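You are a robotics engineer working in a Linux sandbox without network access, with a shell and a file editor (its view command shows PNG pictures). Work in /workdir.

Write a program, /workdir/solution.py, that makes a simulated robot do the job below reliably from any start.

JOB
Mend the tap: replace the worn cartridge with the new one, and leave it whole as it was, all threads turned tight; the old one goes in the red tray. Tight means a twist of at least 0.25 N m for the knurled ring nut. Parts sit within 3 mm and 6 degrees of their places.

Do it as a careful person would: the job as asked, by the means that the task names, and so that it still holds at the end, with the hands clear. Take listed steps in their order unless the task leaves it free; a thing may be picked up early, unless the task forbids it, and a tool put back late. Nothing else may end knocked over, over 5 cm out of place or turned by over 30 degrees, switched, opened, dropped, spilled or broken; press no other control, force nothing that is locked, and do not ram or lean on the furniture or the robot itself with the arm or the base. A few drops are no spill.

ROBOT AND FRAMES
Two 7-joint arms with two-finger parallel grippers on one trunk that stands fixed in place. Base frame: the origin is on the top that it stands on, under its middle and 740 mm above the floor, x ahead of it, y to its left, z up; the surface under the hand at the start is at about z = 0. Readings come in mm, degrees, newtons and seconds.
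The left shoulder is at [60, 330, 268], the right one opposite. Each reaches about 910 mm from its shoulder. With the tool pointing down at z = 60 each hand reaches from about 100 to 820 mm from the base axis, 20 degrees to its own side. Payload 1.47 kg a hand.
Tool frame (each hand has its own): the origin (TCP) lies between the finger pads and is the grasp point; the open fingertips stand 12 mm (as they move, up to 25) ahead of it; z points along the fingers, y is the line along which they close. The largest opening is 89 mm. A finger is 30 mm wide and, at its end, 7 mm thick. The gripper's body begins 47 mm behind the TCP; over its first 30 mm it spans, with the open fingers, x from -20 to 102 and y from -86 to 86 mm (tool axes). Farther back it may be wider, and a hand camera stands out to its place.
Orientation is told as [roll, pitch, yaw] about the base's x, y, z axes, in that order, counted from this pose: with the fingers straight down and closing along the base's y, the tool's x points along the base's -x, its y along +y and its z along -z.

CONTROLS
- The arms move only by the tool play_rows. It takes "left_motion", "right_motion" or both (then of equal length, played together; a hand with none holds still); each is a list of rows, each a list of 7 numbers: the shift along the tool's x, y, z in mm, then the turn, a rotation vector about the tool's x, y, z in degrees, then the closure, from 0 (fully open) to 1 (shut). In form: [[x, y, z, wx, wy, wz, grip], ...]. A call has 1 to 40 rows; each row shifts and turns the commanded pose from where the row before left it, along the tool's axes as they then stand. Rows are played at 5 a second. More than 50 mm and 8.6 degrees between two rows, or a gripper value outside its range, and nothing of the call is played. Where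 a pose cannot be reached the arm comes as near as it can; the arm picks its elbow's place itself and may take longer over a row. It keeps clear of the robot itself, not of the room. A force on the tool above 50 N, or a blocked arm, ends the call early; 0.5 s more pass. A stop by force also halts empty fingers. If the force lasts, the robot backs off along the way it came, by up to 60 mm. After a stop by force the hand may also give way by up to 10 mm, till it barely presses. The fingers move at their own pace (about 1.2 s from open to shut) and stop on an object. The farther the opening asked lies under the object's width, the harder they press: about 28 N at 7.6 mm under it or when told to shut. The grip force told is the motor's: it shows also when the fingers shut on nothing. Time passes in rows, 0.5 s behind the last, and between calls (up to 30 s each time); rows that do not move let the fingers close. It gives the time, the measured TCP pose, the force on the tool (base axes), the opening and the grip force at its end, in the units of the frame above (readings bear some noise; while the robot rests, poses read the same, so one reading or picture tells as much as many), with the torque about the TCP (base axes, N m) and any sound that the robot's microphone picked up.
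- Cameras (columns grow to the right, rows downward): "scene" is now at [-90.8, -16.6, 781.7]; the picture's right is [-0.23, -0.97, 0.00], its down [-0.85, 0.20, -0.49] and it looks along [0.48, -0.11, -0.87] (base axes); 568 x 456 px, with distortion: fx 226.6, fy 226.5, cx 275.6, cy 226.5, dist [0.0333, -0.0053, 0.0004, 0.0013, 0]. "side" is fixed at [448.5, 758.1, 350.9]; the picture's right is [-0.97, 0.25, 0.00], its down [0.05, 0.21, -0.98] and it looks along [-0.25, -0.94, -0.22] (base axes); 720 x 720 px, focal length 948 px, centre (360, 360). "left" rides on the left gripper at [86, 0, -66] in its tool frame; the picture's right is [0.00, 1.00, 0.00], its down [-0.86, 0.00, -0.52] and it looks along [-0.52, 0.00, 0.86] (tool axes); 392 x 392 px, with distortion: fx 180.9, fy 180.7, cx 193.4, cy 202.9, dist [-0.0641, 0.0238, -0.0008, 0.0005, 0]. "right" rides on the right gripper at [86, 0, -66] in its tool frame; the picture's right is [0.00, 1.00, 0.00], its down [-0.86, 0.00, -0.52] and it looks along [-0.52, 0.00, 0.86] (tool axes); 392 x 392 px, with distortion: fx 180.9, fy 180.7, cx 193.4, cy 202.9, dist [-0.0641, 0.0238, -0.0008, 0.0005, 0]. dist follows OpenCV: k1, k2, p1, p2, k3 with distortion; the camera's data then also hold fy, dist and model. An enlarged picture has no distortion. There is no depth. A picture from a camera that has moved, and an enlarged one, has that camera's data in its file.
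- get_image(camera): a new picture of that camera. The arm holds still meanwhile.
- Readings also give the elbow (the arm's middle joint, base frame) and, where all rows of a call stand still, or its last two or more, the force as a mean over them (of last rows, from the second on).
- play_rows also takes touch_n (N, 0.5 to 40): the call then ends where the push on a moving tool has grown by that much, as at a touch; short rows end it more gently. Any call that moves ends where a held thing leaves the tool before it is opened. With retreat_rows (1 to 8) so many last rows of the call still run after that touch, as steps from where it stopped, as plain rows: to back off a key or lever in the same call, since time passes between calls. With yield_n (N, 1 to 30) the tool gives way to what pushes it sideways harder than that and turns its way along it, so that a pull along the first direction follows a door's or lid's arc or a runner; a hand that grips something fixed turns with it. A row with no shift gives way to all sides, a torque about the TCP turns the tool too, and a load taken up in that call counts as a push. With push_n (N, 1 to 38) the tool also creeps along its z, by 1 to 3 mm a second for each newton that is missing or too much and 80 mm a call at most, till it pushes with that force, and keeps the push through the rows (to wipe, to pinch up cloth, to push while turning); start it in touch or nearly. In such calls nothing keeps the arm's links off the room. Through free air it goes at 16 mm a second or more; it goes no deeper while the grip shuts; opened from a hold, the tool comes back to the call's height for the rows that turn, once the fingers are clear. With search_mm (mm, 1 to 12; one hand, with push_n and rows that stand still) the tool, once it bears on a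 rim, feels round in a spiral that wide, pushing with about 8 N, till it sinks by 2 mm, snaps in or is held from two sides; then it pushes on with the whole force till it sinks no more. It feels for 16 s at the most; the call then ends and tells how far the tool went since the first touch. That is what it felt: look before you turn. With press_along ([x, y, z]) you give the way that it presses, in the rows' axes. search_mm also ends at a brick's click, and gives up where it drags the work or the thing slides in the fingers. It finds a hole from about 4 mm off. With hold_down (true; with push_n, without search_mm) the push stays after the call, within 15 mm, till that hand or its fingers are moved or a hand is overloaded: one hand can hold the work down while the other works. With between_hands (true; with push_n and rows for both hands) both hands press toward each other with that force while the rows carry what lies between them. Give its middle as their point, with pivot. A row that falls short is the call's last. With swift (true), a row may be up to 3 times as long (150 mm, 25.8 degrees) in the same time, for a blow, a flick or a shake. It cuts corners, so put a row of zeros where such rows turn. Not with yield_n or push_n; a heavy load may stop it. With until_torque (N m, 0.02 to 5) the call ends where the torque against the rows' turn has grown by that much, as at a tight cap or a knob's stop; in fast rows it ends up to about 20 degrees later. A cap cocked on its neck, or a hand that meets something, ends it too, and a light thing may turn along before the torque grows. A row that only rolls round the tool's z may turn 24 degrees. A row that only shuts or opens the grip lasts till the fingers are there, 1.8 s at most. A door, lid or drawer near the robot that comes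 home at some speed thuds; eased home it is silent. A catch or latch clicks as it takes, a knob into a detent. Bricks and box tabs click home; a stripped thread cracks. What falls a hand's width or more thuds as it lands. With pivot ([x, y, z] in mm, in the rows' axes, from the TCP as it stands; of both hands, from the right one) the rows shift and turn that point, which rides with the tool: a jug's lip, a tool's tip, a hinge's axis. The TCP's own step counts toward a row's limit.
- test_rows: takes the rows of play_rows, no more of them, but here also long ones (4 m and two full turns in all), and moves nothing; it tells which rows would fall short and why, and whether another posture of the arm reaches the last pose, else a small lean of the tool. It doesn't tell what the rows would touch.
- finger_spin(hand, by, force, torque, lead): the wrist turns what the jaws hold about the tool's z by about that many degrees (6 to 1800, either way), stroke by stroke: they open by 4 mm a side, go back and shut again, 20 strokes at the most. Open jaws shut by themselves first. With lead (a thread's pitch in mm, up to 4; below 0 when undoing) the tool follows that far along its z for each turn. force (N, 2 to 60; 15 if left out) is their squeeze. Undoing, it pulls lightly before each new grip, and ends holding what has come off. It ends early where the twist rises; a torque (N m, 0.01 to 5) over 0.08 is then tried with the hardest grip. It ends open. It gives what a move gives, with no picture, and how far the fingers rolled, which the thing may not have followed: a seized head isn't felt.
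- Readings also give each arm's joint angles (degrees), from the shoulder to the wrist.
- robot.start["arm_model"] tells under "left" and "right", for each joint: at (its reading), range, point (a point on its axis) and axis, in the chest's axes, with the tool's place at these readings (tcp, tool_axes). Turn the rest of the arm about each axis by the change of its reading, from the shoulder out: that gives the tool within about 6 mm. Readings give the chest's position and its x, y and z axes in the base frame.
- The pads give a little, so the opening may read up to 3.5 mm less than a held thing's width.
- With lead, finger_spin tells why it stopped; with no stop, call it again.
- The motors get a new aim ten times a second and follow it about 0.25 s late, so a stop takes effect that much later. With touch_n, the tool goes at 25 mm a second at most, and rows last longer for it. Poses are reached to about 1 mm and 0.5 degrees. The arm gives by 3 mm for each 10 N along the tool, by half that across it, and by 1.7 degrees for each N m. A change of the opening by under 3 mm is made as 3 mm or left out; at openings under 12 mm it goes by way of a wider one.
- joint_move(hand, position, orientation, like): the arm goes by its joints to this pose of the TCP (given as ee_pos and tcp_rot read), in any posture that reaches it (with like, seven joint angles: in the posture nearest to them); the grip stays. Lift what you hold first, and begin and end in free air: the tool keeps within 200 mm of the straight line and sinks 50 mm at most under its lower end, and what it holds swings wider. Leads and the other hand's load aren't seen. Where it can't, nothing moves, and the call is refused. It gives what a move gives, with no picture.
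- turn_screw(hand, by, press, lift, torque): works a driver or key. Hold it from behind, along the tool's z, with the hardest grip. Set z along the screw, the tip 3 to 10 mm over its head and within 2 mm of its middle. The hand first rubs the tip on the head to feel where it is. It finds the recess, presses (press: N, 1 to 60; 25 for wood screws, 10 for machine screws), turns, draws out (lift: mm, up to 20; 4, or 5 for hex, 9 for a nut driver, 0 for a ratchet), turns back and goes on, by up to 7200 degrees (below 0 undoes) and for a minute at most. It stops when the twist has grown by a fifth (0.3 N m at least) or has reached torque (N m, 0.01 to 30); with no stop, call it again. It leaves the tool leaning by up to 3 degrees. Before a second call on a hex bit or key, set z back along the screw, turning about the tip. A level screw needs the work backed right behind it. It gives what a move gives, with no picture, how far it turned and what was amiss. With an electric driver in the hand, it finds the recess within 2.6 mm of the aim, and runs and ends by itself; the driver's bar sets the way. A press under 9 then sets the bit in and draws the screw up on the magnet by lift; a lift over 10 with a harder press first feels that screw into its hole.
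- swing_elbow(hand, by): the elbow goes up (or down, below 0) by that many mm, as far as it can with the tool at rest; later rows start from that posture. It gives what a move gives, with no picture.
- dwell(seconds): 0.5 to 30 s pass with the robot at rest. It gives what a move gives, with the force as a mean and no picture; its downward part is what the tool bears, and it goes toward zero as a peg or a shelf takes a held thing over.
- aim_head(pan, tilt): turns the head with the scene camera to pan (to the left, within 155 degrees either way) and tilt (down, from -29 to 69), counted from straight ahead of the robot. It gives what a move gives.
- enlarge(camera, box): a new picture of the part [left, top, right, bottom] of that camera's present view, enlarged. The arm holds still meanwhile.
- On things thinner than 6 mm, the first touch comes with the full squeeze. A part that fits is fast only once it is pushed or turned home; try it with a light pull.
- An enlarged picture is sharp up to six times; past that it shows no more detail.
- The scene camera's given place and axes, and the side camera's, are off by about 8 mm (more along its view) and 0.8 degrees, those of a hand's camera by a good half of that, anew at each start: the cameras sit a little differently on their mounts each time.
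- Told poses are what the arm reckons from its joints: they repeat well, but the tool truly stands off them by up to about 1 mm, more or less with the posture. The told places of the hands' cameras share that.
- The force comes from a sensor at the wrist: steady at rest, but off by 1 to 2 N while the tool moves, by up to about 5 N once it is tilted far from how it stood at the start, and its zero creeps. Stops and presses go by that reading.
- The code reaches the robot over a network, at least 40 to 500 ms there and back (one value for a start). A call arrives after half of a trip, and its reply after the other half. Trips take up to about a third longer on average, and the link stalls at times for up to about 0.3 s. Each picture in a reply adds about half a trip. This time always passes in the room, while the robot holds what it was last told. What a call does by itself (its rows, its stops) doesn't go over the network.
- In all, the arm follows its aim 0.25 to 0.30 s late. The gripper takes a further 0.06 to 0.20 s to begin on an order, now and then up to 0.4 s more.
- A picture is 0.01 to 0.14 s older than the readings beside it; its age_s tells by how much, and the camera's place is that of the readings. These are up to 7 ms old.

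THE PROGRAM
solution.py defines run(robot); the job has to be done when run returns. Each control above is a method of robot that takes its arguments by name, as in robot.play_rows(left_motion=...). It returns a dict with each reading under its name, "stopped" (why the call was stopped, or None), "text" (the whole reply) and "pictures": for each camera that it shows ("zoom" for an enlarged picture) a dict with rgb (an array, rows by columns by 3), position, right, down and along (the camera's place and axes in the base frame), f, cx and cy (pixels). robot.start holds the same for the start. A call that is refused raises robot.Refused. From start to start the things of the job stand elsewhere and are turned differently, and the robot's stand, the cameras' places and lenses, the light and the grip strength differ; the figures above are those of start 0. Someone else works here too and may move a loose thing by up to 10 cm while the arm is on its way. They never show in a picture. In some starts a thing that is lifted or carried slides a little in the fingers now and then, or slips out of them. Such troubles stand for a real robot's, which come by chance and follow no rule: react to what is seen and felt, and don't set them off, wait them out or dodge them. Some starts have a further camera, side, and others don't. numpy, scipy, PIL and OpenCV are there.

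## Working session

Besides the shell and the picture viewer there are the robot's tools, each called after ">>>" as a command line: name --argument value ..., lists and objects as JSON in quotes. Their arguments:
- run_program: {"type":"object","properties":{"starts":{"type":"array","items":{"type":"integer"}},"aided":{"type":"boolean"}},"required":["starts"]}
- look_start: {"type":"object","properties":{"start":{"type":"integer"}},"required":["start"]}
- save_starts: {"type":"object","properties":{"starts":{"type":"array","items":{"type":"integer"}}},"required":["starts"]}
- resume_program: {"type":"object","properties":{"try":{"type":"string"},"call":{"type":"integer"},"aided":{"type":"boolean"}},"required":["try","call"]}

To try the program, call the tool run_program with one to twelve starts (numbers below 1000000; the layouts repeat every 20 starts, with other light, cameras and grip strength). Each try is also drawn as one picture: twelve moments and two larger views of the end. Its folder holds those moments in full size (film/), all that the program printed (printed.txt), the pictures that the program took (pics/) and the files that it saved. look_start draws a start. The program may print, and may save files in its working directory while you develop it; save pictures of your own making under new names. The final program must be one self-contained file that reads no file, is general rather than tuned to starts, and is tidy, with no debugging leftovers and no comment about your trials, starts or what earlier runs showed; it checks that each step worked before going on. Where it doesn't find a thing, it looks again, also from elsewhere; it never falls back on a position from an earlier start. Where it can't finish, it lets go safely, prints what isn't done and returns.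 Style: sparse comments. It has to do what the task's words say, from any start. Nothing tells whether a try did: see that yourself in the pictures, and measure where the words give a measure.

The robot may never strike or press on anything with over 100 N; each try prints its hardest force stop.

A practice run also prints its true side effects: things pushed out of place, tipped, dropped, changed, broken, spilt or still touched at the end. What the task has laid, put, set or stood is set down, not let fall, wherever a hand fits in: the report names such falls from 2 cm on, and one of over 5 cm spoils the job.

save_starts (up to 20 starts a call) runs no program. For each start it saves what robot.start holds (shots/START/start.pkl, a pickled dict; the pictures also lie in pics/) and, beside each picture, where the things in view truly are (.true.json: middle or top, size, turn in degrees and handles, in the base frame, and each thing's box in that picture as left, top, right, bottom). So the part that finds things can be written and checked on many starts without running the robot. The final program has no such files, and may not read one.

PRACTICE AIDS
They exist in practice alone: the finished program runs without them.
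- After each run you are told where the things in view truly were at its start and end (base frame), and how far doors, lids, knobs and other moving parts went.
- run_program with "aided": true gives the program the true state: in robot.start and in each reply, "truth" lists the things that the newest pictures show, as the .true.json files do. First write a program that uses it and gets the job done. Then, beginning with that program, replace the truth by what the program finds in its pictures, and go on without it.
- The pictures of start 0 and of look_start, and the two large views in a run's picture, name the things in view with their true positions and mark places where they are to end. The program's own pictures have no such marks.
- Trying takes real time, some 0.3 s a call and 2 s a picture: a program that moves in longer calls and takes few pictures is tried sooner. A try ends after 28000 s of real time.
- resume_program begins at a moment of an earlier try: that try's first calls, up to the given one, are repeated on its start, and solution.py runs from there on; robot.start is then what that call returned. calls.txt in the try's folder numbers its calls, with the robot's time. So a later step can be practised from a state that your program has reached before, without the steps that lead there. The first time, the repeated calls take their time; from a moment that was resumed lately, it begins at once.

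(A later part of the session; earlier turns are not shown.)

```bash
cd /workdir; cat src/3_arm.py; cat src/4_bench.py
```

```text
# Arms. A stance is a hand's place with its yaw, pitch and roll; the yaw counts whole turns of the wrist.
# A hand's frame is its tool frame turned upright, so that its camera stands out along -x.

TOOL = np.diag([-1.0, 1.0, -1.0])
SHOULDER = np.array([60.0, 330.0, 0.0])
EYE, WRIST = np.array([-86.0, 0.0, 66.0]), 250 * UP
REACH = 690
WIDEST = 88.8
FINGERTIPS = 25
SLACK = 13
POSTURE = [40, -25, 0, 120, 0, 85, 0]


def stance(point, yaw, pitch=0.0, roll=0.0):
    return np.array([*point, yaw, pitch, roll])


def frame(place):
    return Pose(place[:3], turned(*place[3:]))


def raised(place, by):
    return place + stance(by * UP, 0)


def backed(place, by):
    return stance(frame(place)(by * UP), *place[3:])


def carried(place, old, new):
    """A stance moved along with a thing that went from an old pose to a new one."""
    change = new @ old.inverse()
    return stance(change(place[:3]), place[3] + change.heading, place[4])


def yaws(first=0.0, step=15):
    return first + np.arange(-360, 450, step)


def girth(shape, pose):
    """How wide a part is between the fingers, given its pose in the hand's frame; 0 if it is not between them."""
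    x, y, z = pose(shape.skin).T
    return 2 * abs(y[(abs(x) < 20) & (z > -FINGERTIPS - 3)]).max(initial=0)


def hand_boxes(opening):
    """Corners of boxes round a hand's body, camera, wrist and fingers, in the hand's frame."""
    boxes = [((-20, -45, 47), (20, 45, 77)), ((-38, -50, 77), (38, 50, 200)), ((-104, -20, 47), (-70, 20, 100)),
             ((-50, -50, 200), (50, 50, 300))]
    for out, low, high in ((12, -24, 2), (24, 2, 42), (42, 42, 77)):
        boxes += [((-15, y, low), (15, y + out, high)) for y in (opening / 2, -opening / 2 - out)]
    return boxes


@functools.lru_cache
def hull(opening):
    """Points on those boxes."""
    return np.vstack([lattice(*(np.linspace(a, b, 2 + int(b - a > 25) + int(b - a > 80)) for a, b in zip(*box)))
                      for box in hand_boxes(opening)])


class Arm:
    def __init__(self, robot, side):
        self.robot, self.side, self.reply = robot, side, robot.start
        self.sign = 1 if side == "left" else -1
        self.shoulder = SHOULDER * [1, self.sign, 1]
        self.opening, self.sounds = min(self.width, WIDEST), ""
        self.error, self.green, self.lens = np.zeros(6), None, None
        self.held = self.hold = None
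        self.aim = stance(self.position, self.easy_yaw(self.position) + self.sign * self.read("joint angles")[6])
        self.aim = self.measured

    def easy_yaw(self, point):
        """The yaw at which the wrist stands in the middle of its range."""
        return 180 * self.sign + bearing(point[:3] - self.shoulder)

    def read(self, name):
        return np.array(self.reply[f"{self.side}_{name}"], float)

    @property
    def position(self):
        return self.read("ee_pos")

    @property
    def force(self):
        return self.read("contact_force")

    @property
    def width(self):
        return float(self.read("gripper_width"))

    @property
    def measured(self):
        roll, pitch, yaw = self.read("tcp_rot")
        return np.array([*self.position, self.aim[3] + wrap(yaw - self.aim[3]), pitch, roll])

    @property
    def hand(self):
        return frame(self.measured)

    def solids(self):
        forearm = np.linspace(self.hand(WRIST), self.read("elbow"), 5)
        return ([Solid(self.hand, *box) for box in hand_boxes(self.width)]
                + [Solid.post(Pose(point - 45 * UP), 45, 90) for point in forearm])

    def call(self, control, **arguments):
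        reply = getattr(self.robot, control)(**arguments)
        self.reply = {**self.reply, **reply}
        self.sounds += reply["text"].partition("heard:")[2].split("\n")[0]
        return reply

    def rows(self, start, goal, step, turn):
        change = goal - start
        count = math.ceil(max(np.linalg.norm(change[:3]) / step, np.abs(change[3:]).sum() / turn, 1))
        frames = [frame(place) for place in np.linspace(start, goal, count + 1)]
        moves = [before.inverse() @ after for before, after in zip(frames, frames[1:])]
        return [[*TOOL @ move.origin, *TOOL @ Rotation.from_matrix(move.axes).as_rotvec(degrees=True),
                 1 - self.opening / WIDEST] for move in moves]

    def can_follow(self, places):
        legs = zip([self.aim, *places], places)
        rows = [row for start, goal in legs for row in self.rows(start, goal, 120, 45)]
        return "fall short" not in self.robot.test_rows(**{f"{self.side}_motion": rows})["text"]

    def move(self, goal, step=35, turn=8, hold=0, **guard):
        """Go straight to a stance. True if the guard, a touch or a twist, ended the move."""
        rows = self.rows(self.aim, goal, step, turn) + self.rows(goal, goal, step, turn) * hold
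        for first in range(0, len(rows), 40):
            reply = self.call("play_rows", **{f"{self.side}_motion": rows[first:first + 40]}, **guard)
            self.aim = self.aim + (goal - self.aim) * min(1, 40 / (len(rows) - first))
            if reply["stopped"]:
                self.aim = self.measured
                if guard and "asked" in reply["stopped"]:
                    return True
                if "left the tool" in reply["stopped"] and self.opening > 0:
                    return self.move(goal, step, turn, hold, **guard)
                raise Mishap(reply["stopped"])
        return False

    def reach(self, goal, within=0.5, **pace):
        """Go to a stance in free air, and correct by the readings."""
        self.move(goal, hold=1, **pace)
        for _ in range(2):
            if np.abs(self.measured - goal).max() < within:
                return
            self.aim = self.measured
            self.move(goal, hold=1, **pace)
        if np.abs(self.measured - goal).max() > within + 2:
            self.aim = self.measured
            raise Mishap("the arm fell short")

    def rest(self, rows=1):
        self.move(self.aim, hold=rows - 1)

    def jaws(self, opening):
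        self.opening = min(opening, WIDEST)
        self.rest(3)

    def bear(self, height, limit, zero):
        """Push or pull toward a height in small steps, giving way sideways, up to a force or a sound."""
        way, heard = np.sign(height - self.position[2]), self.sounds
        for _ in range(45):
            force = self.force - zero
            if way * (height - self.position[2]) < 0.3 or abs(force[2]) > limit or self.sounds != heard:
                return
            self.move(self.aim + stance(0.1 * force * FLAT + 2 * way * UP, 0), hold=2)

    def relax(self):
        self.move(self.measured, hold=1)

    def raise_elbow(self):
        """Bring the elbow back over the line from shoulder to wrist when it has drifted sideways."""
        if abs((self.read("elbow") - self.shoulder) @ unit(self.easy_yaw(self.hand(WRIST)) + 90)) > 70:
            self.call("swing_elbow", hand=self.side, by=150)

    @property
    def twisted(self):
        """Whether the shoulder or the wrist has turned over, as it may in a hand-over."""
        joints = self.read("joint angles")
        return max(abs(joints[2]), abs(joints[4])) > 100 or joints[5] < 0

    def untwist(self, point):
        self.aim = stance(point, self.easy_yaw(point))
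        try:
            self.call("joint_move", hand=self.side, position=list(point), orientation=[0, 0, wrap(self.aim[3])],
                      like=POSTURE)
        finally:
            self.aim = self.measured

    def view(self, picture):
        return View(picture, self.error, self.green)

    def look(self):
        picture = self.call("get_image", camera=self.side)["pictures"][self.side]
        self.lens = picture, self.hand
        if self.green is None:
            self.green = View(picture, self.error, 0).table_tint()
        return self.view(picture)

    def zoom(self, centre, half):
        """An enlarged view of so many mm round a point."""
        picture, hand = self.lens
        view, point = self.view(picture), hand(self.hand.inverse()(centre))
        size = min(picture["rgb"].shape[:2])
        half = int(np.clip(half * view.scale(point), 20, size // 2))
        x, y = (int(np.clip(value, half, size - half)) for value in view.project(point))
        reply = self.call("enlarge", camera=self.side, box=[x - half, y - half, x + half, y + half])
        return self.view(reply["pictures"]["zoom"])


# The bench

CEILING = 330  # keeps the wrist under the wall shelf
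CRUISE = 100
OUTLOOKS = ((300, 100, 20), (230, -20, 0), (260, -60, 200), (330, 220, 200), (420, -20, 110), (400, 250, 60))
BOARD = (("wood", 2, -56, 56, 71), ("wood", -1.5, -90, 90, 105))
TRAY = (("red", 2, -66, 66, 51), ("red", -1.7, -86, 86, 71))
LEAFLET = (("paper", 1, 0, 30, 210), ("table", 1, -30, -4, 240), ("table", -3, 0, 30, 210), ("table", 2, 0, 30, 250))
BLUE_BODY = (("blue", 1, -12, 12, 12),)
BOARD_TOP, TRAY_FLOOR = 15, 4
BACK_WALL, SIDE_WALL = 450, 685  # room behind the tap and to its right
BASE = Pose((0, 0, 0))
ROBOT = (Solid.post(Pose(SHOULDER), 66, 340), Solid.post(Pose(SHOULDER * [1, -1, 1]), 66, 340),
         Solid.post(BASE, 54, 45), Solid(BASE, (-80, -28, 40), (80, 28, 110)),
         Solid(BASE, (-95, -25, 0), (15, 25, 800)))


class Part:
    """seat: height of its foot on the tap. grip: height of the TCP over its foot. width: what the jaws then read.

    facing: for a part that must point along the spout, its best heading in the hand.
    tips: the opening with which the fingertips press on its top.
    likeness: the score from which a fit is sure to be this part.
    """

    def __init__(self, name, shape, colours, seat, grip, width, facing=None, tips=4):
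        self.name, self.shape, self.colours = name, shape, colours
        self.seat, self.grip, self.width, self.facing, self.tips = seat, grip, width, facing, tips
        self.opening, self.likeness, self.pose = width + 19, 0.38 if shape is CARTRIDGE else 0.48, None


class Bench:
    """What is known of the work place, and how the left hand gets about in it and looks at it."""

    def __init__(self, robot):
        self.arm = self.left = Arm(robot, "left")
        self.right = Arm(robot, "right")
        self.troubles = (Mishap, GiveUp, robot.Refused)
        self.lever = Part("lever", LEVER, ["chrome"], 144, 23, 41.6, facing=0, tips=12)
        self.dome = Part("dome", DOME, ["chrome"], 105, 26, 51.3, tips=23)
        self.nut = Part("ring nut", NUT, ["brass"], 108, 24, 44.4)
        self.worn = Part("worn cartridge", CARTRIDGE, ["wood", "brass"], 82, 67, 21.7)
        self.new = Part("new cartridge", CARTRIDGE, ["blue", "brass"], 82, 67, 21.7, facing=165)
        self.parts = (self.lever, self.dome, self.nut, self.worn, self.new)
        self.tap = self.tray = self.leaflet = None
        self.snags = []  # where the fingertips met something unknown

    @property
    def other(self):
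        return self.right if self.arm is self.left else self.left

    def seat(self, part):
        return self.tap @ Pose(part.seat * UP)

    def on_tap(self, point):
        return span(point[:3] - self.tap.origin) < 8

    def in_tray(self, points):
        return (np.abs(self.tray.inverse()(points))[..., :2] < (62, 47)).all(-1)

    def floor(self, points):
        """Height of the surface under points: the board, the tray or the table."""
        on_board = (np.abs(self.tap.inverse()(points))[..., :2] < (56, 71)).all(-1)
        return BOARD_TOP * on_board + TRAY_FLOOR * self.in_tray(points)

    def solids(self, part=None, tap=True):
        """All known things but the part; without tap, not the tap and what is on it either."""
        solids = [*ROBOT] + ([self.leaflet] if self.leaflet else [])
        if self.tap:
            solids += [Solid(self.tap, (-2000, -2000, 0), (-BACK_WALL, 2000, 2000)),
                       Solid(self.tap, (-2000, SIDE_WALL, 0), (2000, 2000, 2000))]
        if self.tray:
            solids += [Solid(self.tray @ Pose((0, 0, 0), turned(side)), (x - 6, -y - 5, 0), (x + 6, y + 5, 25))
                       for side, x, y in ((0, 64, 50), (90, 49, 65), (180, 64, 50), (270, 49, 65))]
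        if self.tap and tap:
            solids += [Solid(self.tap, (-56, -71, 0), (56, 71, 10)), Solid(self.tap, (-12, -86, 0), (12, 86, 10)),
                       Solid.post(self.tap, 26, 117), Solid(self.tap, (0, -12, 40), (124, 12, 82))]
        for other in self.parts:
            rests = other.pose and other not in (part, self.left.held, self.right.held)
            if rests and (tap or not self.on_tap(other.pose.origin)):
                solids += other.shape.solids(other.pose)
        return solids

    def room(self, points, part=None, tap=True):
        """The least gap between known things and each row of points."""
        return np.min([solid.gap(points).min(-1) for solid in self.solids(part, tap)], 0)

    def opening(self, place, part):
        """How wide the jaws must stand at a stance to clear the part."""
        if self.arm.held:
            return min(round(self.arm.width + SLACK), WIDEST)
        width = girth(part.shape, frame(place).inverse() @ (part.pose or BASE))
        return min(round(width + SLACK), WIDEST) if width else self.arm.opening

    def hand_room(self, place, part):
        hand, solids = frame(place), self.solids(part, not self.on_tap(place)) + self.snags
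        opening, corners = self.opening(place, part), np.vstack([solid.corners() for solid in solids])
        gaps = [Solid(hand, *box).gap(corners).min() for box in hand_boxes(opening)]
        return min(*gaps, *(solid.gap(hand(hull(opening))).min() for solid in solids))

    def ways(self, goal):
        """Level ways to over a stance, past all known things, best first. The hand turns as it goes, or at a stop."""
        arm, start = self.arm, self.arm.aim
        body = hull(round(max(arm.opening, arm.width)))
        if arm.held:
            body = np.vstack([body, arm.hold(arm.held.shape.skin)])
        solids = self.solids() + [solid for solid in self.other.solids() if solid.gap(frame(start)(body)).min() > 10]
        stops = [start[:3] + share * (goal - start)[:3] for share in (0, 1, 0.7, 0.4)]
        courses = [[start, goal]] + [[start, np.r_[stop, start[3:]], np.r_[stop, goal[3:]], goal] for stop in stops]
        for lowest in sorted({start[2], goal[2]}, reverse=True):
            ways = []
            for course in courses:
                path = np.vstack([np.linspace(a, b, 2 + int(span(b - a) / 35 + np.abs(b - a)[3:].sum() / 20))
                                  for a, b in zip(course, course[1:])])
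                swept = np.vstack([frame(raised(place, -place[2]))(body) for place in path])
                for height in np.linspace(lowest, max(lowest, CEILING), 16):
                    high = height + swept[:, 2].min() > (CRUISE if span(goal - start) > 25 else 20)
                    if high and all(solid.gap(swept + height * UP).min() > 10 for solid in solids):
                        ways.append([raised(place, height - place[2]) for place in course])
                        break
                if ways and ways[-1][0][2] < lowest + 40:
                    yield ways.pop()
            yield from sorted(ways, key=lambda way: way[0][2] // 40)

    def travel(self, goal, onward=()):
        """Go up, across and down to a stance. False if there is no way that the arm can follow."""
        arm = self.arm
        for way in self.ways(goal):
            if arm.can_follow([*way, goal, *onward]):
                for place in way:
                    if np.abs(place - arm.aim).max() > 1:
                        arm.move(place, step=self.pace)
                arm.raise_elbow()
                arm.reach(goal, within=1.5, step=self.pace)
                return True
        return False

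    @property
    def pace(self):
        return 15 if self.arm.held or self.arm is self.right else 35

    def strain(self, place):
        return abs(place[3] - self.arm.easy_yaw(place))

    def in_reach(self, place):
        wrist = frame(place)(WRIST) - self.arm.shoulder
        return self.strain(place) < 165 and span(wrist) < REACH and abs(bearing(wrist)) < 105

    def crowding(self, place):
        """By how much the bulky end of the forearm comes too near to the leaflet."""
        wrist = frame(place)(WRIST)
        forearm = np.linspace(wrist, wrist + 130 * unit(self.arm.easy_yaw(wrist)), 4)
        return max(0, 110 - self.leaflet.gap(forearm).min()) if self.leaflet else 0

    def approach(self, options, lift, part):
        """Travel to so far short of the best of some (stance, cost) options that has room and is in reach."""
        ranked = []
        for goal, cost in options:
            room, strain = self.in_reach(goal) and self.hand_room(goal, part), self.strain(goal)
            if room > 3:
                cost += 3 * max(0, 25 - room) + 3 * self.crowding(goal) + 0.05 * strain + max(0, strain - 130)
                ranked.append((cost, goal))
        for _, goal in sorted(ranked, key=lambda item: item[0])[:25]:
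            if not self.arm.held:
                self.arm.opening = self.opening(goal, part)
            if self.travel(backed(goal, lift), [goal]):
                return goal
        raise NoRoom("the hand has no room")

    def sight(self, part, guess, reach, free="xy", view=None):
        """The part's pose near a guess as the camera sees it now, or None."""
        view = view or self.arm.zoom(part.shape.middle(guess), 45 + reach[0] / 2)
        turns, free = (around(max(8, reach[0]), 8), free + "c") if part is self.lever else ((0,), free)
        pose, score = fit([view], part.shape, [Pose(guess.origin, turned(t) @ guess.axes) for t in turns], reach, free)
        return pose if score > 0.3 else None

    def sweep(self):
        """Wide views of the bench, one more each time."""
        views = []
        for x, y, yaw in OUTLOOKS:
            if self.travel(stance((x, y, CEILING), yaw)):
                views.append(self.arm.look())
                yield views

    def stow(self, arm):
        """Put an empty hand out of the other one's way."""
        active, self.arm = self.arm, arm
        side = np.clip(self.tap.origin[1] - SIDE_WALL + 180, -420, -260)
        home = stance((290, 400, CEILING), 180) if arm is self.left else stance((470, side, CEILING), -40)
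        try:
            if not self.travel(home):
                raise NoRoom(f"the {arm.side} hand cannot make way")
        finally:
            self.arm = active

    def use(self, arm):
        if arm is not self.arm:
            self.stow(self.arm)
            self.arm = arm

    def survey(self):
        """Find the tap, the leaflet, the tray and the new cartridge."""
        self.right.opening = 0
        self.right.move(raised(self.right.aim, CEILING - self.right.aim[2]))
        if self.right.aim[1] > -60:
            self.right.move(stance((470, -60, CEILING), -15))
        self.right.move(stance((470, -260, CEILING), -40))
        self.left.move(raised(self.left.aim, CEILING - self.left.aim[2]))
        for views in self.sweep():
            if len(views) >= 3 and self.lay_out(views):
                break
        if not (self.tap and self.tray):
            raise GiveUp("the tap or the tray was not found")
        self.calibrate()
        self.stow(self.right)
        self.lay_out([self.arm.view(view.picture) for view in views], tap=self.tap)
        for part in (self.lever, self.dome, self.nut, self.worn):
            part.pose = self.seat(part)

    def lay_out(self, views, tap=None):
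        region = Solid(BASE, (-40, -400, -1), (570, 500, 50))
        self.tap = tap or Plan(views, BOARD_TOP).match(BOARD, range(150, 211, 6), region, 0.8)
        if not self.tap:
            return False
        behind = Solid(self.tap, (110 - BACK_WALL, -350, -1), (-60, 350, 50))
        foot = Plan(views, 0).match(LEAFLET, range(-45, 46, 3), behind, 1.5)
        if foot:
            self.leaflet = Solid(foot @ Pose((-10, 0, 0), turned(pitch=27)), (0, -225, -100), (200, 225, 305))
        self.tray = Plan(views, 14, self.leaflet).match(TRAY, range(0, 180, 10), region, 0.6) or self.tray
        self.new.pose = Plan(views, 22, self.leaflet).match(BLUE_BODY, [0], region, 0.3) or self.new.pose
        return self.leaflet and self.tray and self.new.pose

    def calibrate(self):
        """Find the tap's axis and the camera's mounting error from the lever, seen from all round."""
        def misfit(values):
            seat = Pose((*values[6:8], self.lever.seat), turned(values[8]))
            misses = [values[:3] / 5, values[3:6] / 0.6]
            for picture, seen in sightings:
                camera = View(picture, values[:6], 0).camera
                pose = camera @ seen
                miss = (pose(top) - seat(top)) @ camera.axes
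                ray = seen(top) / np.linalg.norm(seen(top))
                misses += [np.cross(miss, ray) / 0.3, [miss @ ray / 2, wrap(pose.heading - seat.heading) / 0.8]]
            return np.concatenate(misses)

        top, sightings, easy = self.lever.shape.height * UP, [], self.arm.easy_yaw(self.tap.origin)
        values = np.r_[self.arm.error, self.tap.origin[:2], self.tap.heading]
        for height, turn in ((285, 110), (210, 110), (210, 40), (210, -40), (210, -110), (285, -110), (250, 0)):
            self.lever.pose = self.seat(self.lever)
            if not self.travel(stance(self.tap(height * UP), easy + turn)):
                continue
            reach = (6, 6, 6) if sightings else (35, 35, 10)
            view = self.arm.zoom(self.lever.pose(top / 2), 45 + reach[0])
            pose = self.sight(self.lever, self.lever.pose, reach, "xyz", view)
            if pose:
                sightings.append((view.picture, view.camera.inverse() @ pose))
                values = least_squares(misfit, values, loss="soft_l1").x
                self.arm.error, self.tap = values[:6], Pose((*values[6:8], 0), turned(values[8]))
        if len(sightings) < 4:
            raise GiveUp("the tap's lever was not seen well enough")
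```

```bash
cd /workdir; cat src/5_search.py; sed -n 1,270p src/6_job.py
```

```text
# Finding a part that has fallen or has been moved

FLOORS = {"table": 0, "wood": BOARD_TOP, "red": TRAY_FLOOR}


class Finder(Bench):

    def overlook(self, point, part, not_from=None):
        """Go to where the camera has a clear view of a place on the bench."""
        options = []
        for height, aside, yaw in itertools.product((200, 290), (0, -200, 200), range(0, 360, 30)):
            place = point * FLAT + height * UP + aside * unit(yaw + 90)
            goal = stance(place, self.arm.easy_yaw(place) + wrap(yaw - self.arm.easy_yaw(place)))
            eye = frame(goal)(EYE)
            room = self.room(np.linspace(eye, point * FLAT + 45 * UP, 30), part)
            alike = not_from is not None and span(eye - not_from) < 110
            awkward = max(0, abs(span(place - self.arm.shoulder) - 385) - 215)
            options.append((goal, 0.1 * height + 0.2 * abs(aside) + 4 * max(0, 30 - room) + 80 * alike + awkward))
        return self.approach(options, 0, part)

    def resting(self, shape, point):
        """The poses in which a part can lie near a point."""
        floors = set(self.floor(point + 30 * unit(np.arange(0, 360, 45))))
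        if shape.handle:
            ways = [(-25 * unit(heading), turned(heading, 7 if roll % 180 else 0, roll))
                    for heading in range(0, 360, 10) for roll in (0, 60, 90, 120, 180, 240, 270, 300)]
        else:
            tilts = (55, 70, 87, 110) if shape is CARTRIDGE else (25, 55, 90, 125, 155)
            lying = [turned(heading, tilt) for heading in range(0, 360, 10) for tilt in tilts]
            ways = [(0, axes) for axes in (turned(), turned(0, 180), *lying)]
        return [shape.laid(point * FLAT + shift + floor * UP, axes) for floor in floors for shift, axes in ways]

    def credit(self, views, part, pose):
        """From 0 to 1: whether the part can lie so, has its own colours and has floor round it."""
        def share(points, image):
            return np.mean([view.sample(image(view), points[None]) for view in views])

        skin, middle, body = pose(part.shape.skin), part.shape.middle(pose), pose(part.shape.body)
        rests = -5 < (skin[:, 2] - self.floor(skin)).min() < 12
        if not (rests and self.room(skin, part) > -8 and self.room(middle[None], part) > 0):
            return 0
        if part.shape is CARTRIDGE and (share(body, lambda view: view.colour("blue")) > 0.12) != (part is self.new):
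            return 0
        points = middle * FLAT + lattice(around(110, 5), around(110, 5), [self.floor(middle)])
        gaps = np.min([solid.gap(points + 15 * UP) for solid in part.shape.solids(pose)], 0)
        alone = share(points[abs(gaps - 16) < 8], lambda view: view.colour(*FLOORS))
        own = share(body, lambda view: view.colour(*part.colours))
        empty = share(body, lambda view: view.bare(*FLOORS))
        return (1 + alone) / 2 * min(1, own / 0.45) * np.clip(1.3 - 3 * empty, 0, 1)

    def identify(self, point, part, centred=False):
        """The part's best pose near a point, judged from two sides, and its score."""
        views = [self.arm.zoom(point + 15 * UP, 85)]
        self.overlook(point, part, not_from=views[0].eye)
        views.append(self.arm.zoom(point + 15 * UP, 85))
        found = fits(views, part.shape, self.resting(part.shape, point), (36, 36, 0), ("xyc", "xyzabc"))
        pose, score = best_of((pose, (score - leaning) * self.credit(views, part, pose))
                              for (pose, score), leaning in zip(found, itertools.cycle((0, 0.06))))
        middle = part.shape.middle(pose)
        if not centred and score > 0.6 * part.likeness and span(middle - point) > 35:
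            return best_of([(pose, score), self.identify(middle * FLAT + point[2] * UP, part, centred=True)])
        return pose, score

    def left_on_tap(self, part):
        """Whether the part sits on or over its seat."""
        seat = self.seat(part)
        self.approach([(stance(self.tap(230 * UP), yaw), 0) for yaw in yaws()], 0, part)
        guesses = [seat @ Pose(9 * UP, turned(turn)) for turn in (range(0, 360, 15) if part is self.lever else [0])]
        view = self.arm.zoom(part.shape.middle(guesses[0]), 70)
        pose, score = fit([view], part.shape, guesses, (0, 0, 21), "zc" if part is self.lever else "z")
        if score > 0.35 and pose.origin[2] > part.seat - 3:
            part.pose = pose
        return part.pose is not None

    def search(self, part):
        """Look for a part wherever the bench has not yet been seen bare, nearest to its last place first."""
        hint, part.pose = part.shape.middle(part.pose or self.tap), None
        if span(hint - self.tap.origin) < 70 and self.left_on_tap(part):
            return
        cells = Plan([], 0).points
        floor = self.floor(cells)
        cells = cells + floor[..., None] * UP
        unclear = (cells[..., 0] > 40) & (span(cells - hint) < 450)
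        unclear &= self.room((cells * FLAT + 12 * UP)[..., None, :], part) > 0
        point, best = hint, (None, 0.8 * part.likeness)
        for _ in range(45):
            with contextlib.suppress(NoRoom):
                self.overlook(point, part)
                view = self.arm.look()
                for colour, height in FLOORS.items():
                    seen = (view.sample(view.bare(colour), cells) > 0.5) & (span(cells - view.eye) < 450)
                    unclear &= ~seen | (floor != height)
                near = ndimage.binary_opening(unclear, np.ones((5, 5))) & (span(cells - point) < 40)
                if near.sum() > 25:
                    point = cells[near].mean(0)
                    best = best_of([best, self.identify(point, part)])
            unclear &= span(cells - point) > 25
            solid, wide = (ndimage.uniform_filter(np.float32(unclear), size) for size in (8, 30))
            cost = np.where(solid > 0.8, span(cells - hint) + 400 * wide, np.inf)
            if best[1] > part.likeness or np.isinf(cost.min()):
                break
            point = cells.reshape(-1, 3)[cost.argmin()]
        part.pose = best[0]
        if not part.pose and not self.left_on_tap(part):
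            raise GiveUp(f"the {part.name} was not found")


# The job

LEAD, THREAD, STROKE, TIGHT = 1.5, 4, 160, 0.38
MEETING = np.array([290.0, 10.0, 330.0])


class Job(Finder):

    def grips(self, part):
        """Stances that take a standing part from above, each with a cost."""
        centre, options = part.pose(part.grip * UP), []
        if part is self.lever:
            turns = yaws(part.pose.heading, 180)
            return [(stance(centre, yaw), abs(wrap(yaw - part.pose.heading)) / 6) for yaw in turns]
        for yaw in yaws(part.pose.heading):
            goal, facing = stance(centre, yaw), (part.pose.heading - yaw) % 360
            strain = abs(wrap(self.tap.heading - facing - self.arm.easy_yaw(self.tap.origin)))
            sightline = np.linspace(frame(goal)(EYE + 60 * UP), centre, 30)
            hidden = not self.on_tap(centre) and self.room(sightline, part) < 10
            askew = abs(facing - part.facing) if part is self.new else 0
            options.append((goal, 100 * (strain > 155) + 40 * hidden + 0.3 * askew))
        return options

    def awkward_grips(self, part):
        """Stances that take a part which has fallen over or stands in a tight place, each with a cost."""
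        pose, half, along = part.pose, part.shape.height / 2, bearing(part.pose.axes[:, 2])
        standing, lying = pose.tilt < 45, 45 <= pose.tilt < 135
        if part is self.lever:
            spots = [(62, 0, 23), (75, 0, 23), (45, 0, 23), (0, 0, part.grip if standing else half)]
            choices = [(spot, yaws(pose.heading, 180)) for spot in spots]
        elif lying:
            heights = (15, 30, 66) if part.shape is CARTRIDGE else (half,)
            choices = [(height * UP, yaws(along, 180)) for height in heights] + [(half * UP, yaws(along + 90, 180))]
        else:
            choices = [((part.grip if standing else half) * UP, yaws())]
        options = []
        for rank, (spot, turns) in enumerate(choices):
            point = pose(spot) + 8 * (not standing) * UP
            point[2] = max(point[2], self.floor(point) + FINGERTIPS + 2)
            for yaw, pitch in itertools.product(turns, (0, 22, -22)):
                goal = stance(point + 0.15 * abs(pitch) * UP, yaw, pitch)
                stuck = len(choices) > 1 and not standing and not self.meetings(part, frame(goal).inverse() @ pose)
                options.append((goal, 10 * rank + abs(pitch) + 100 * stuck))
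        return options

    def placing(self, foot, yaw):
        """The stance that brings the held part down on a point, lying or standing as it was taken."""
        axis = self.arm.hold.axes[:, 0 if self.arm.held is self.lever else 2]
        pitch = (45 - math.degrees(math.atan2(axis[0], axis[2]))) % 90 - 45
        pose, shape = frame(stance((0, 0, 0), yaw, pitch)) @ self.arm.hold, self.arm.held.shape
        return stance(foot - shape.middle(pose) * FLAT - pose(shape.skin)[:, 2].min() * UP, yaw, pitch)

    def grasp(self, part, grips):
        arm = self.arm
        for _ in range(3):
            expected = part.pose
            goal = self.approach(grips(part), 60, part)
            if self.on_tap(expected.origin):
                break
            self.confirm(part, 20)
            goal = carried(goal, expected, part.pose)
            if span(part.pose.origin - expected.origin) < 6:
                break
        arm.reach(backed(goal, 60))
        if arm.move(goal, step=15, touch_n=6):
            tips = arm.hand([(0, side * (arm.opening / 2 + 6), 5 - FINGERTIPS) for side in (-1, 1)])
            self.snags += [Solid.post(Pose(tip * FLAT), 8, tip[2]) for tip in tips if not self.on_tap(goal)]
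            raise Mishap("the hand met something")
        arm.reach(goal)
        zero = arm.force
        arm.jaws(0)
        arm.held, arm.hold = part, arm.hand.inverse() @ part.pose
        return zero

    def confirm(self, part, reach):
        """Look whether a standing part is where it should be. One view does not tell that of a fallen one."""
        if part.pose.tilt > 5:
            return
        pose = self.sight(part, part.pose, (reach, reach, 0))
        if not pose:
            raise Mishap("it is not where it was")
        if self.arm is self.left:
            part.pose = pose

    def check_width(self, part):
        if abs(self.arm.width - part.width) > 3:
            raise Mishap("it is not held as it should be")

    def inspect(self, part):
        """Measure where the part sits in the hand."""
        self.check_width(part)
        hand = self.arm.hand
        guess = hand @ self.arm.hold
        view = self.arm.zoom(guess(0.55 * part.shape.height * UP), 48)
        pose = self.sight(part, guess, (4.5, 4.5, 7.5), "xyz", view)
        if pose:
            # One view tells depth poorly, so the height is drawn toward the expected one.
            lower = np.clip(pose.origin[2] - guess.origin[2], 0.2, 1.4)
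            pose = self.sight(part, Pose(-lower * UP) @ pose, (3, 3, 0), "xy", view)
        if not pose:
            raise Mishap("it does not sit right in the hand")
        self.arm.hold = hand.inverse() @ pose
        if part is self.new and abs(wrap(self.arm.hold.heading - 180)) < 45:
            self.arm.hold = hand.inverse() @ (find_lug(view, pose) or pose)

    def clear_of_tap(self, part):
        """How far the part is lifted from its seat to be free of the tap."""
        return (117 if part.shape is CARTRIDGE else 160) + 14 - part.seat

    def find_lug(self, part):
        for height in (170, 300, 240):
            options = [(stance(part.pose.origin - turned(yaw) @ EYE * FLAT + height * UP, yaw), 0) for yaw in yaws()]
            self.approach(options, 0, part)
            self.confirm(part, 25)
            pose = find_lug(self.arm.zoom(part.pose(40 * UP), 30), part.pose)
            if pose:
                part.pose = pose
                return
        raise Mishap("its lug was not seen")

    def take(self, part):
        arm, on_tap = self.arm, self.on_tap(part.pose.origin)
        if part is self.new and not on_tap:
            self.find_lug(part)
        zero = self.grasp(part, self.grips)
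        self.check_width(part)
        if on_tap and part is self.nut:
            self.unscrew()
        elif on_tap:
            arm.bear(arm.position[2] + 8, 40, zero)
        height = part.seat + self.clear_of_tap(part) if on_tap else 40
        taken = arm.aim
        try:
            arm.move(raised(taken, height - arm.hold.origin[2] - taken[2]), step=7)
            self.inspect(part)
        except Mishap:
            if not on_tap and arm.width > 3:
                arm.move(taken, step=4, touch_n=3)
            raise

    def regrip(self, foot, yaw):
        """Let the ring nut go, turn the hand and grip again. Returns the force on the empty hand."""
        arm, goal = self.arm, stance(self.tap((foot + self.nut.grip) * UP), yaw)
        arm.jaws(self.nut.width + 12)
        arm.reach(goal, turn=23)
        zero = arm.force
        arm.jaws(0)
        self.check_width(self.nut)
        arm.hold = Pose(-self.nut.grip * UP)
        return zero

    def unscrew(self):
        arm, easy, foot = self.arm, self.arm.easy_yaw(self.tap.origin), self.nut.pose.origin[2]
        for _ in range(14):
            zero = self.regrip(foot, easy - STROKE / 2)
            foot = min(foot + LEAD * STROKE / 360, self.nut.seat + 6)
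            arm.move(self.placing(self.tap(foot * UP), easy + STROKE / 2))
            height = arm.position[2]
            arm.move(raised(arm.aim, 2.5), hold=2)
            if arm.position[2] - height > 1.5 and (arm.force - zero)[2] > -2.2:
                return
            arm.move(raised(arm.aim, -2.5))
        raise Mishap("it does not come off its thread")

    def tighten(self):
        arm, easy, foot = self.arm, self.arm.easy_yaw(self.tap.origin), self.arm.position[2] + self.arm.hold.origin[2]
        for stroke in range(12):
            if stroke:
                self.regrip(foot, easy + STROKE / 2)
            foot = max(foot - LEAD * STROKE / 360, self.nut.seat)
            arm.move(raised(arm.aim, -1.5))
            if arm.move(self.placing(self.tap((foot - 1.5) * UP), easy - STROKE / 2), turn=6, until_torque=0.25):
                if self.snug():
                    return
        raise Mishap("it does not get tight")

    def snug(self):
        """Turn on a degree at a time until the mean twist is enough."""
        twists = []
        for _ in range(20):
            self.arm.move(self.arm.aim + stance((0, 0, 0), -1), hold=1)
            twists.append(self.arm.read("ft_torque")[2])
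            self.arm.rest()
            twists.append(self.arm.read("ft_torque")[2])
            if len(twists) >= 6 and np.mean(twists[-6:]) > TIGHT:
                return True
        return False

    def release(self, part):
        arm = self.arm
        part.pose = arm.hand @ arm.hold
        arm.jaws(arm.width + SLACK if arm.width > 3 else part.opening)
        arm.held, arm.aim = None, arm.measured

    def set_down(self, part, goal):
        """Lower the part until it rests, and let go. False if something is in its way."""
        arm = self.arm
        arm.reach(raised(goal, 40), within=1, step=self.pace)
        if not arm.move(raised(goal, -8), step=2.5, touch_n=3) or arm.width < 3:
            raise Mishap("it did not touch down")
        if arm.position[2] > goal[2] + 16:
            arm.move(raised(goal, 70), step=7)
            return False
        self.release(part)
        middle = part.shape.middle(part.pose)
        part.pose = part.shape.laid(middle * FLAT + self.floor(middle) * UP, part.pose.axes)
        arm.move(backed(arm.aim, 60), step=20)
        self.confirm(part, 10)
        return True

    def spots(self, part):
        """Free places on the table within easy reach, nearest to the tap first."""
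        points = lattice(range(140, 600, 25), range(-250, 400, 25), [0])
        points = points[(span(points) > 190) & (span(points - self.left.shoulder) > 240)
                        & (span(points - self.right.shoulder) > 260)]
        for arm in (self.left, self.arm):
            points = points[span(points - arm.shoulder) < 640]
        points = points[self.room(points[:, None] + np.outer(range(10, 90, 20), UP), part) > 55]
        return points[np.argsort(span(points - self.tap.origin))]

    def parking_cost(self, part, goal):
        """Low near the tap, with room round the part, and turned so that it is easy to take again."""
        pose, easy = frame(goal) @ self.arm.hold, self.left.easy_yaw(goal)
        cost = 0.2 * span(goal[:3] - self.tap.origin) + 3 * max(0, 40 - self.room(pose(part.shape.skin), part))
        if 45 < pose.tilt < 135 and part is not self.lever:
            return cost + 0.2 * abs(wrap(bearing(pose.axes[:, 2]) - easy))
        return cost + (0 if part.facing is None else 0.2 * abs(wrap(pose.heading - part.facing - easy)))

    def park(self, part):
        arm, spots = self.arm, self.spots(part)
        for _ in range(5):
            goals = [self.placing(spot, yaw) for spot in spots[:60] for yaw in arm.easy_yaw(spot) + around(150, 30)]
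            goal = self.approach([(goal, self.parking_cost(part, goal)) for goal in goals], 90, part)
            ground = Pose(goal[:3] * FLAT, turned(goal[3]))(lattice(around(25, 5), around(45, 5), [0]))
            view = arm.look()
            rays = np.linspace(view.eye, ground, 60)
            ground = ground[np.min([solid.gap(rays) for solid in part.shape.solids(arm.hand @ arm.hold)], (0, 1)) > 3]
            bare = view.colour("table") | (span(view.edges(2.5)) < 0.2)
            if view.sample(bare, ground[None]).mean() > 0.85 and self.set_down(part, goal):
                return
            spots = spots[span(spots - goal[:3]) > 60]
        raise NoRoom("there is no free place for it")

    def find_tray(self):
        region = Solid.post(self.tray @ Pose(-UP), 150, 50)
        plans = (Plan(views, 14, self.leaflet) for views in itertools.chain([[self.arm.look()]], self.sweep()))
        tray = next(filter(None, (plan.match(TRAY, range(0, 180, 10), region, 0.6) for plan in plans)), None)
        if not tray:
            raise GiveUp("the tray is gone")
        moved, self.tray = span(tray.origin - self.tray.origin), tray
        return moved

    def scrap(self, part):
        for _ in range(3):
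            options = []
            for offset in lattice((-30, 0, 30), (-18, 0, 18), [TRAY_FLOOR]):
                spot = self.tray(offset)
                cost = span(offset) + max(0, 230 - span(spot * [1, -1, 1] - SHOULDER))
                options += [(self.placing(spot, yaw), cost) for yaw in self.arm.easy_yaw(spot) + around(150, 30)]
            goal = self.approach(options, 110, part)
            if self.find_tray() < 10 and self.set_down(part, goal):
                return
        raise Mishap("it cannot be set down in the tray")

    def mount(self, part):
        arm, seat, lift = self.arm, self.seat(part), self.clear_of_tap(part)
        best = self.arm.easy_yaw(seat.origin) + STROKE / 2 if part is self.nut else seat.heading - arm.hold.heading
        choices = [best] if part is self.nut else yaws(best, 15 if part.facing is None else 360)
```

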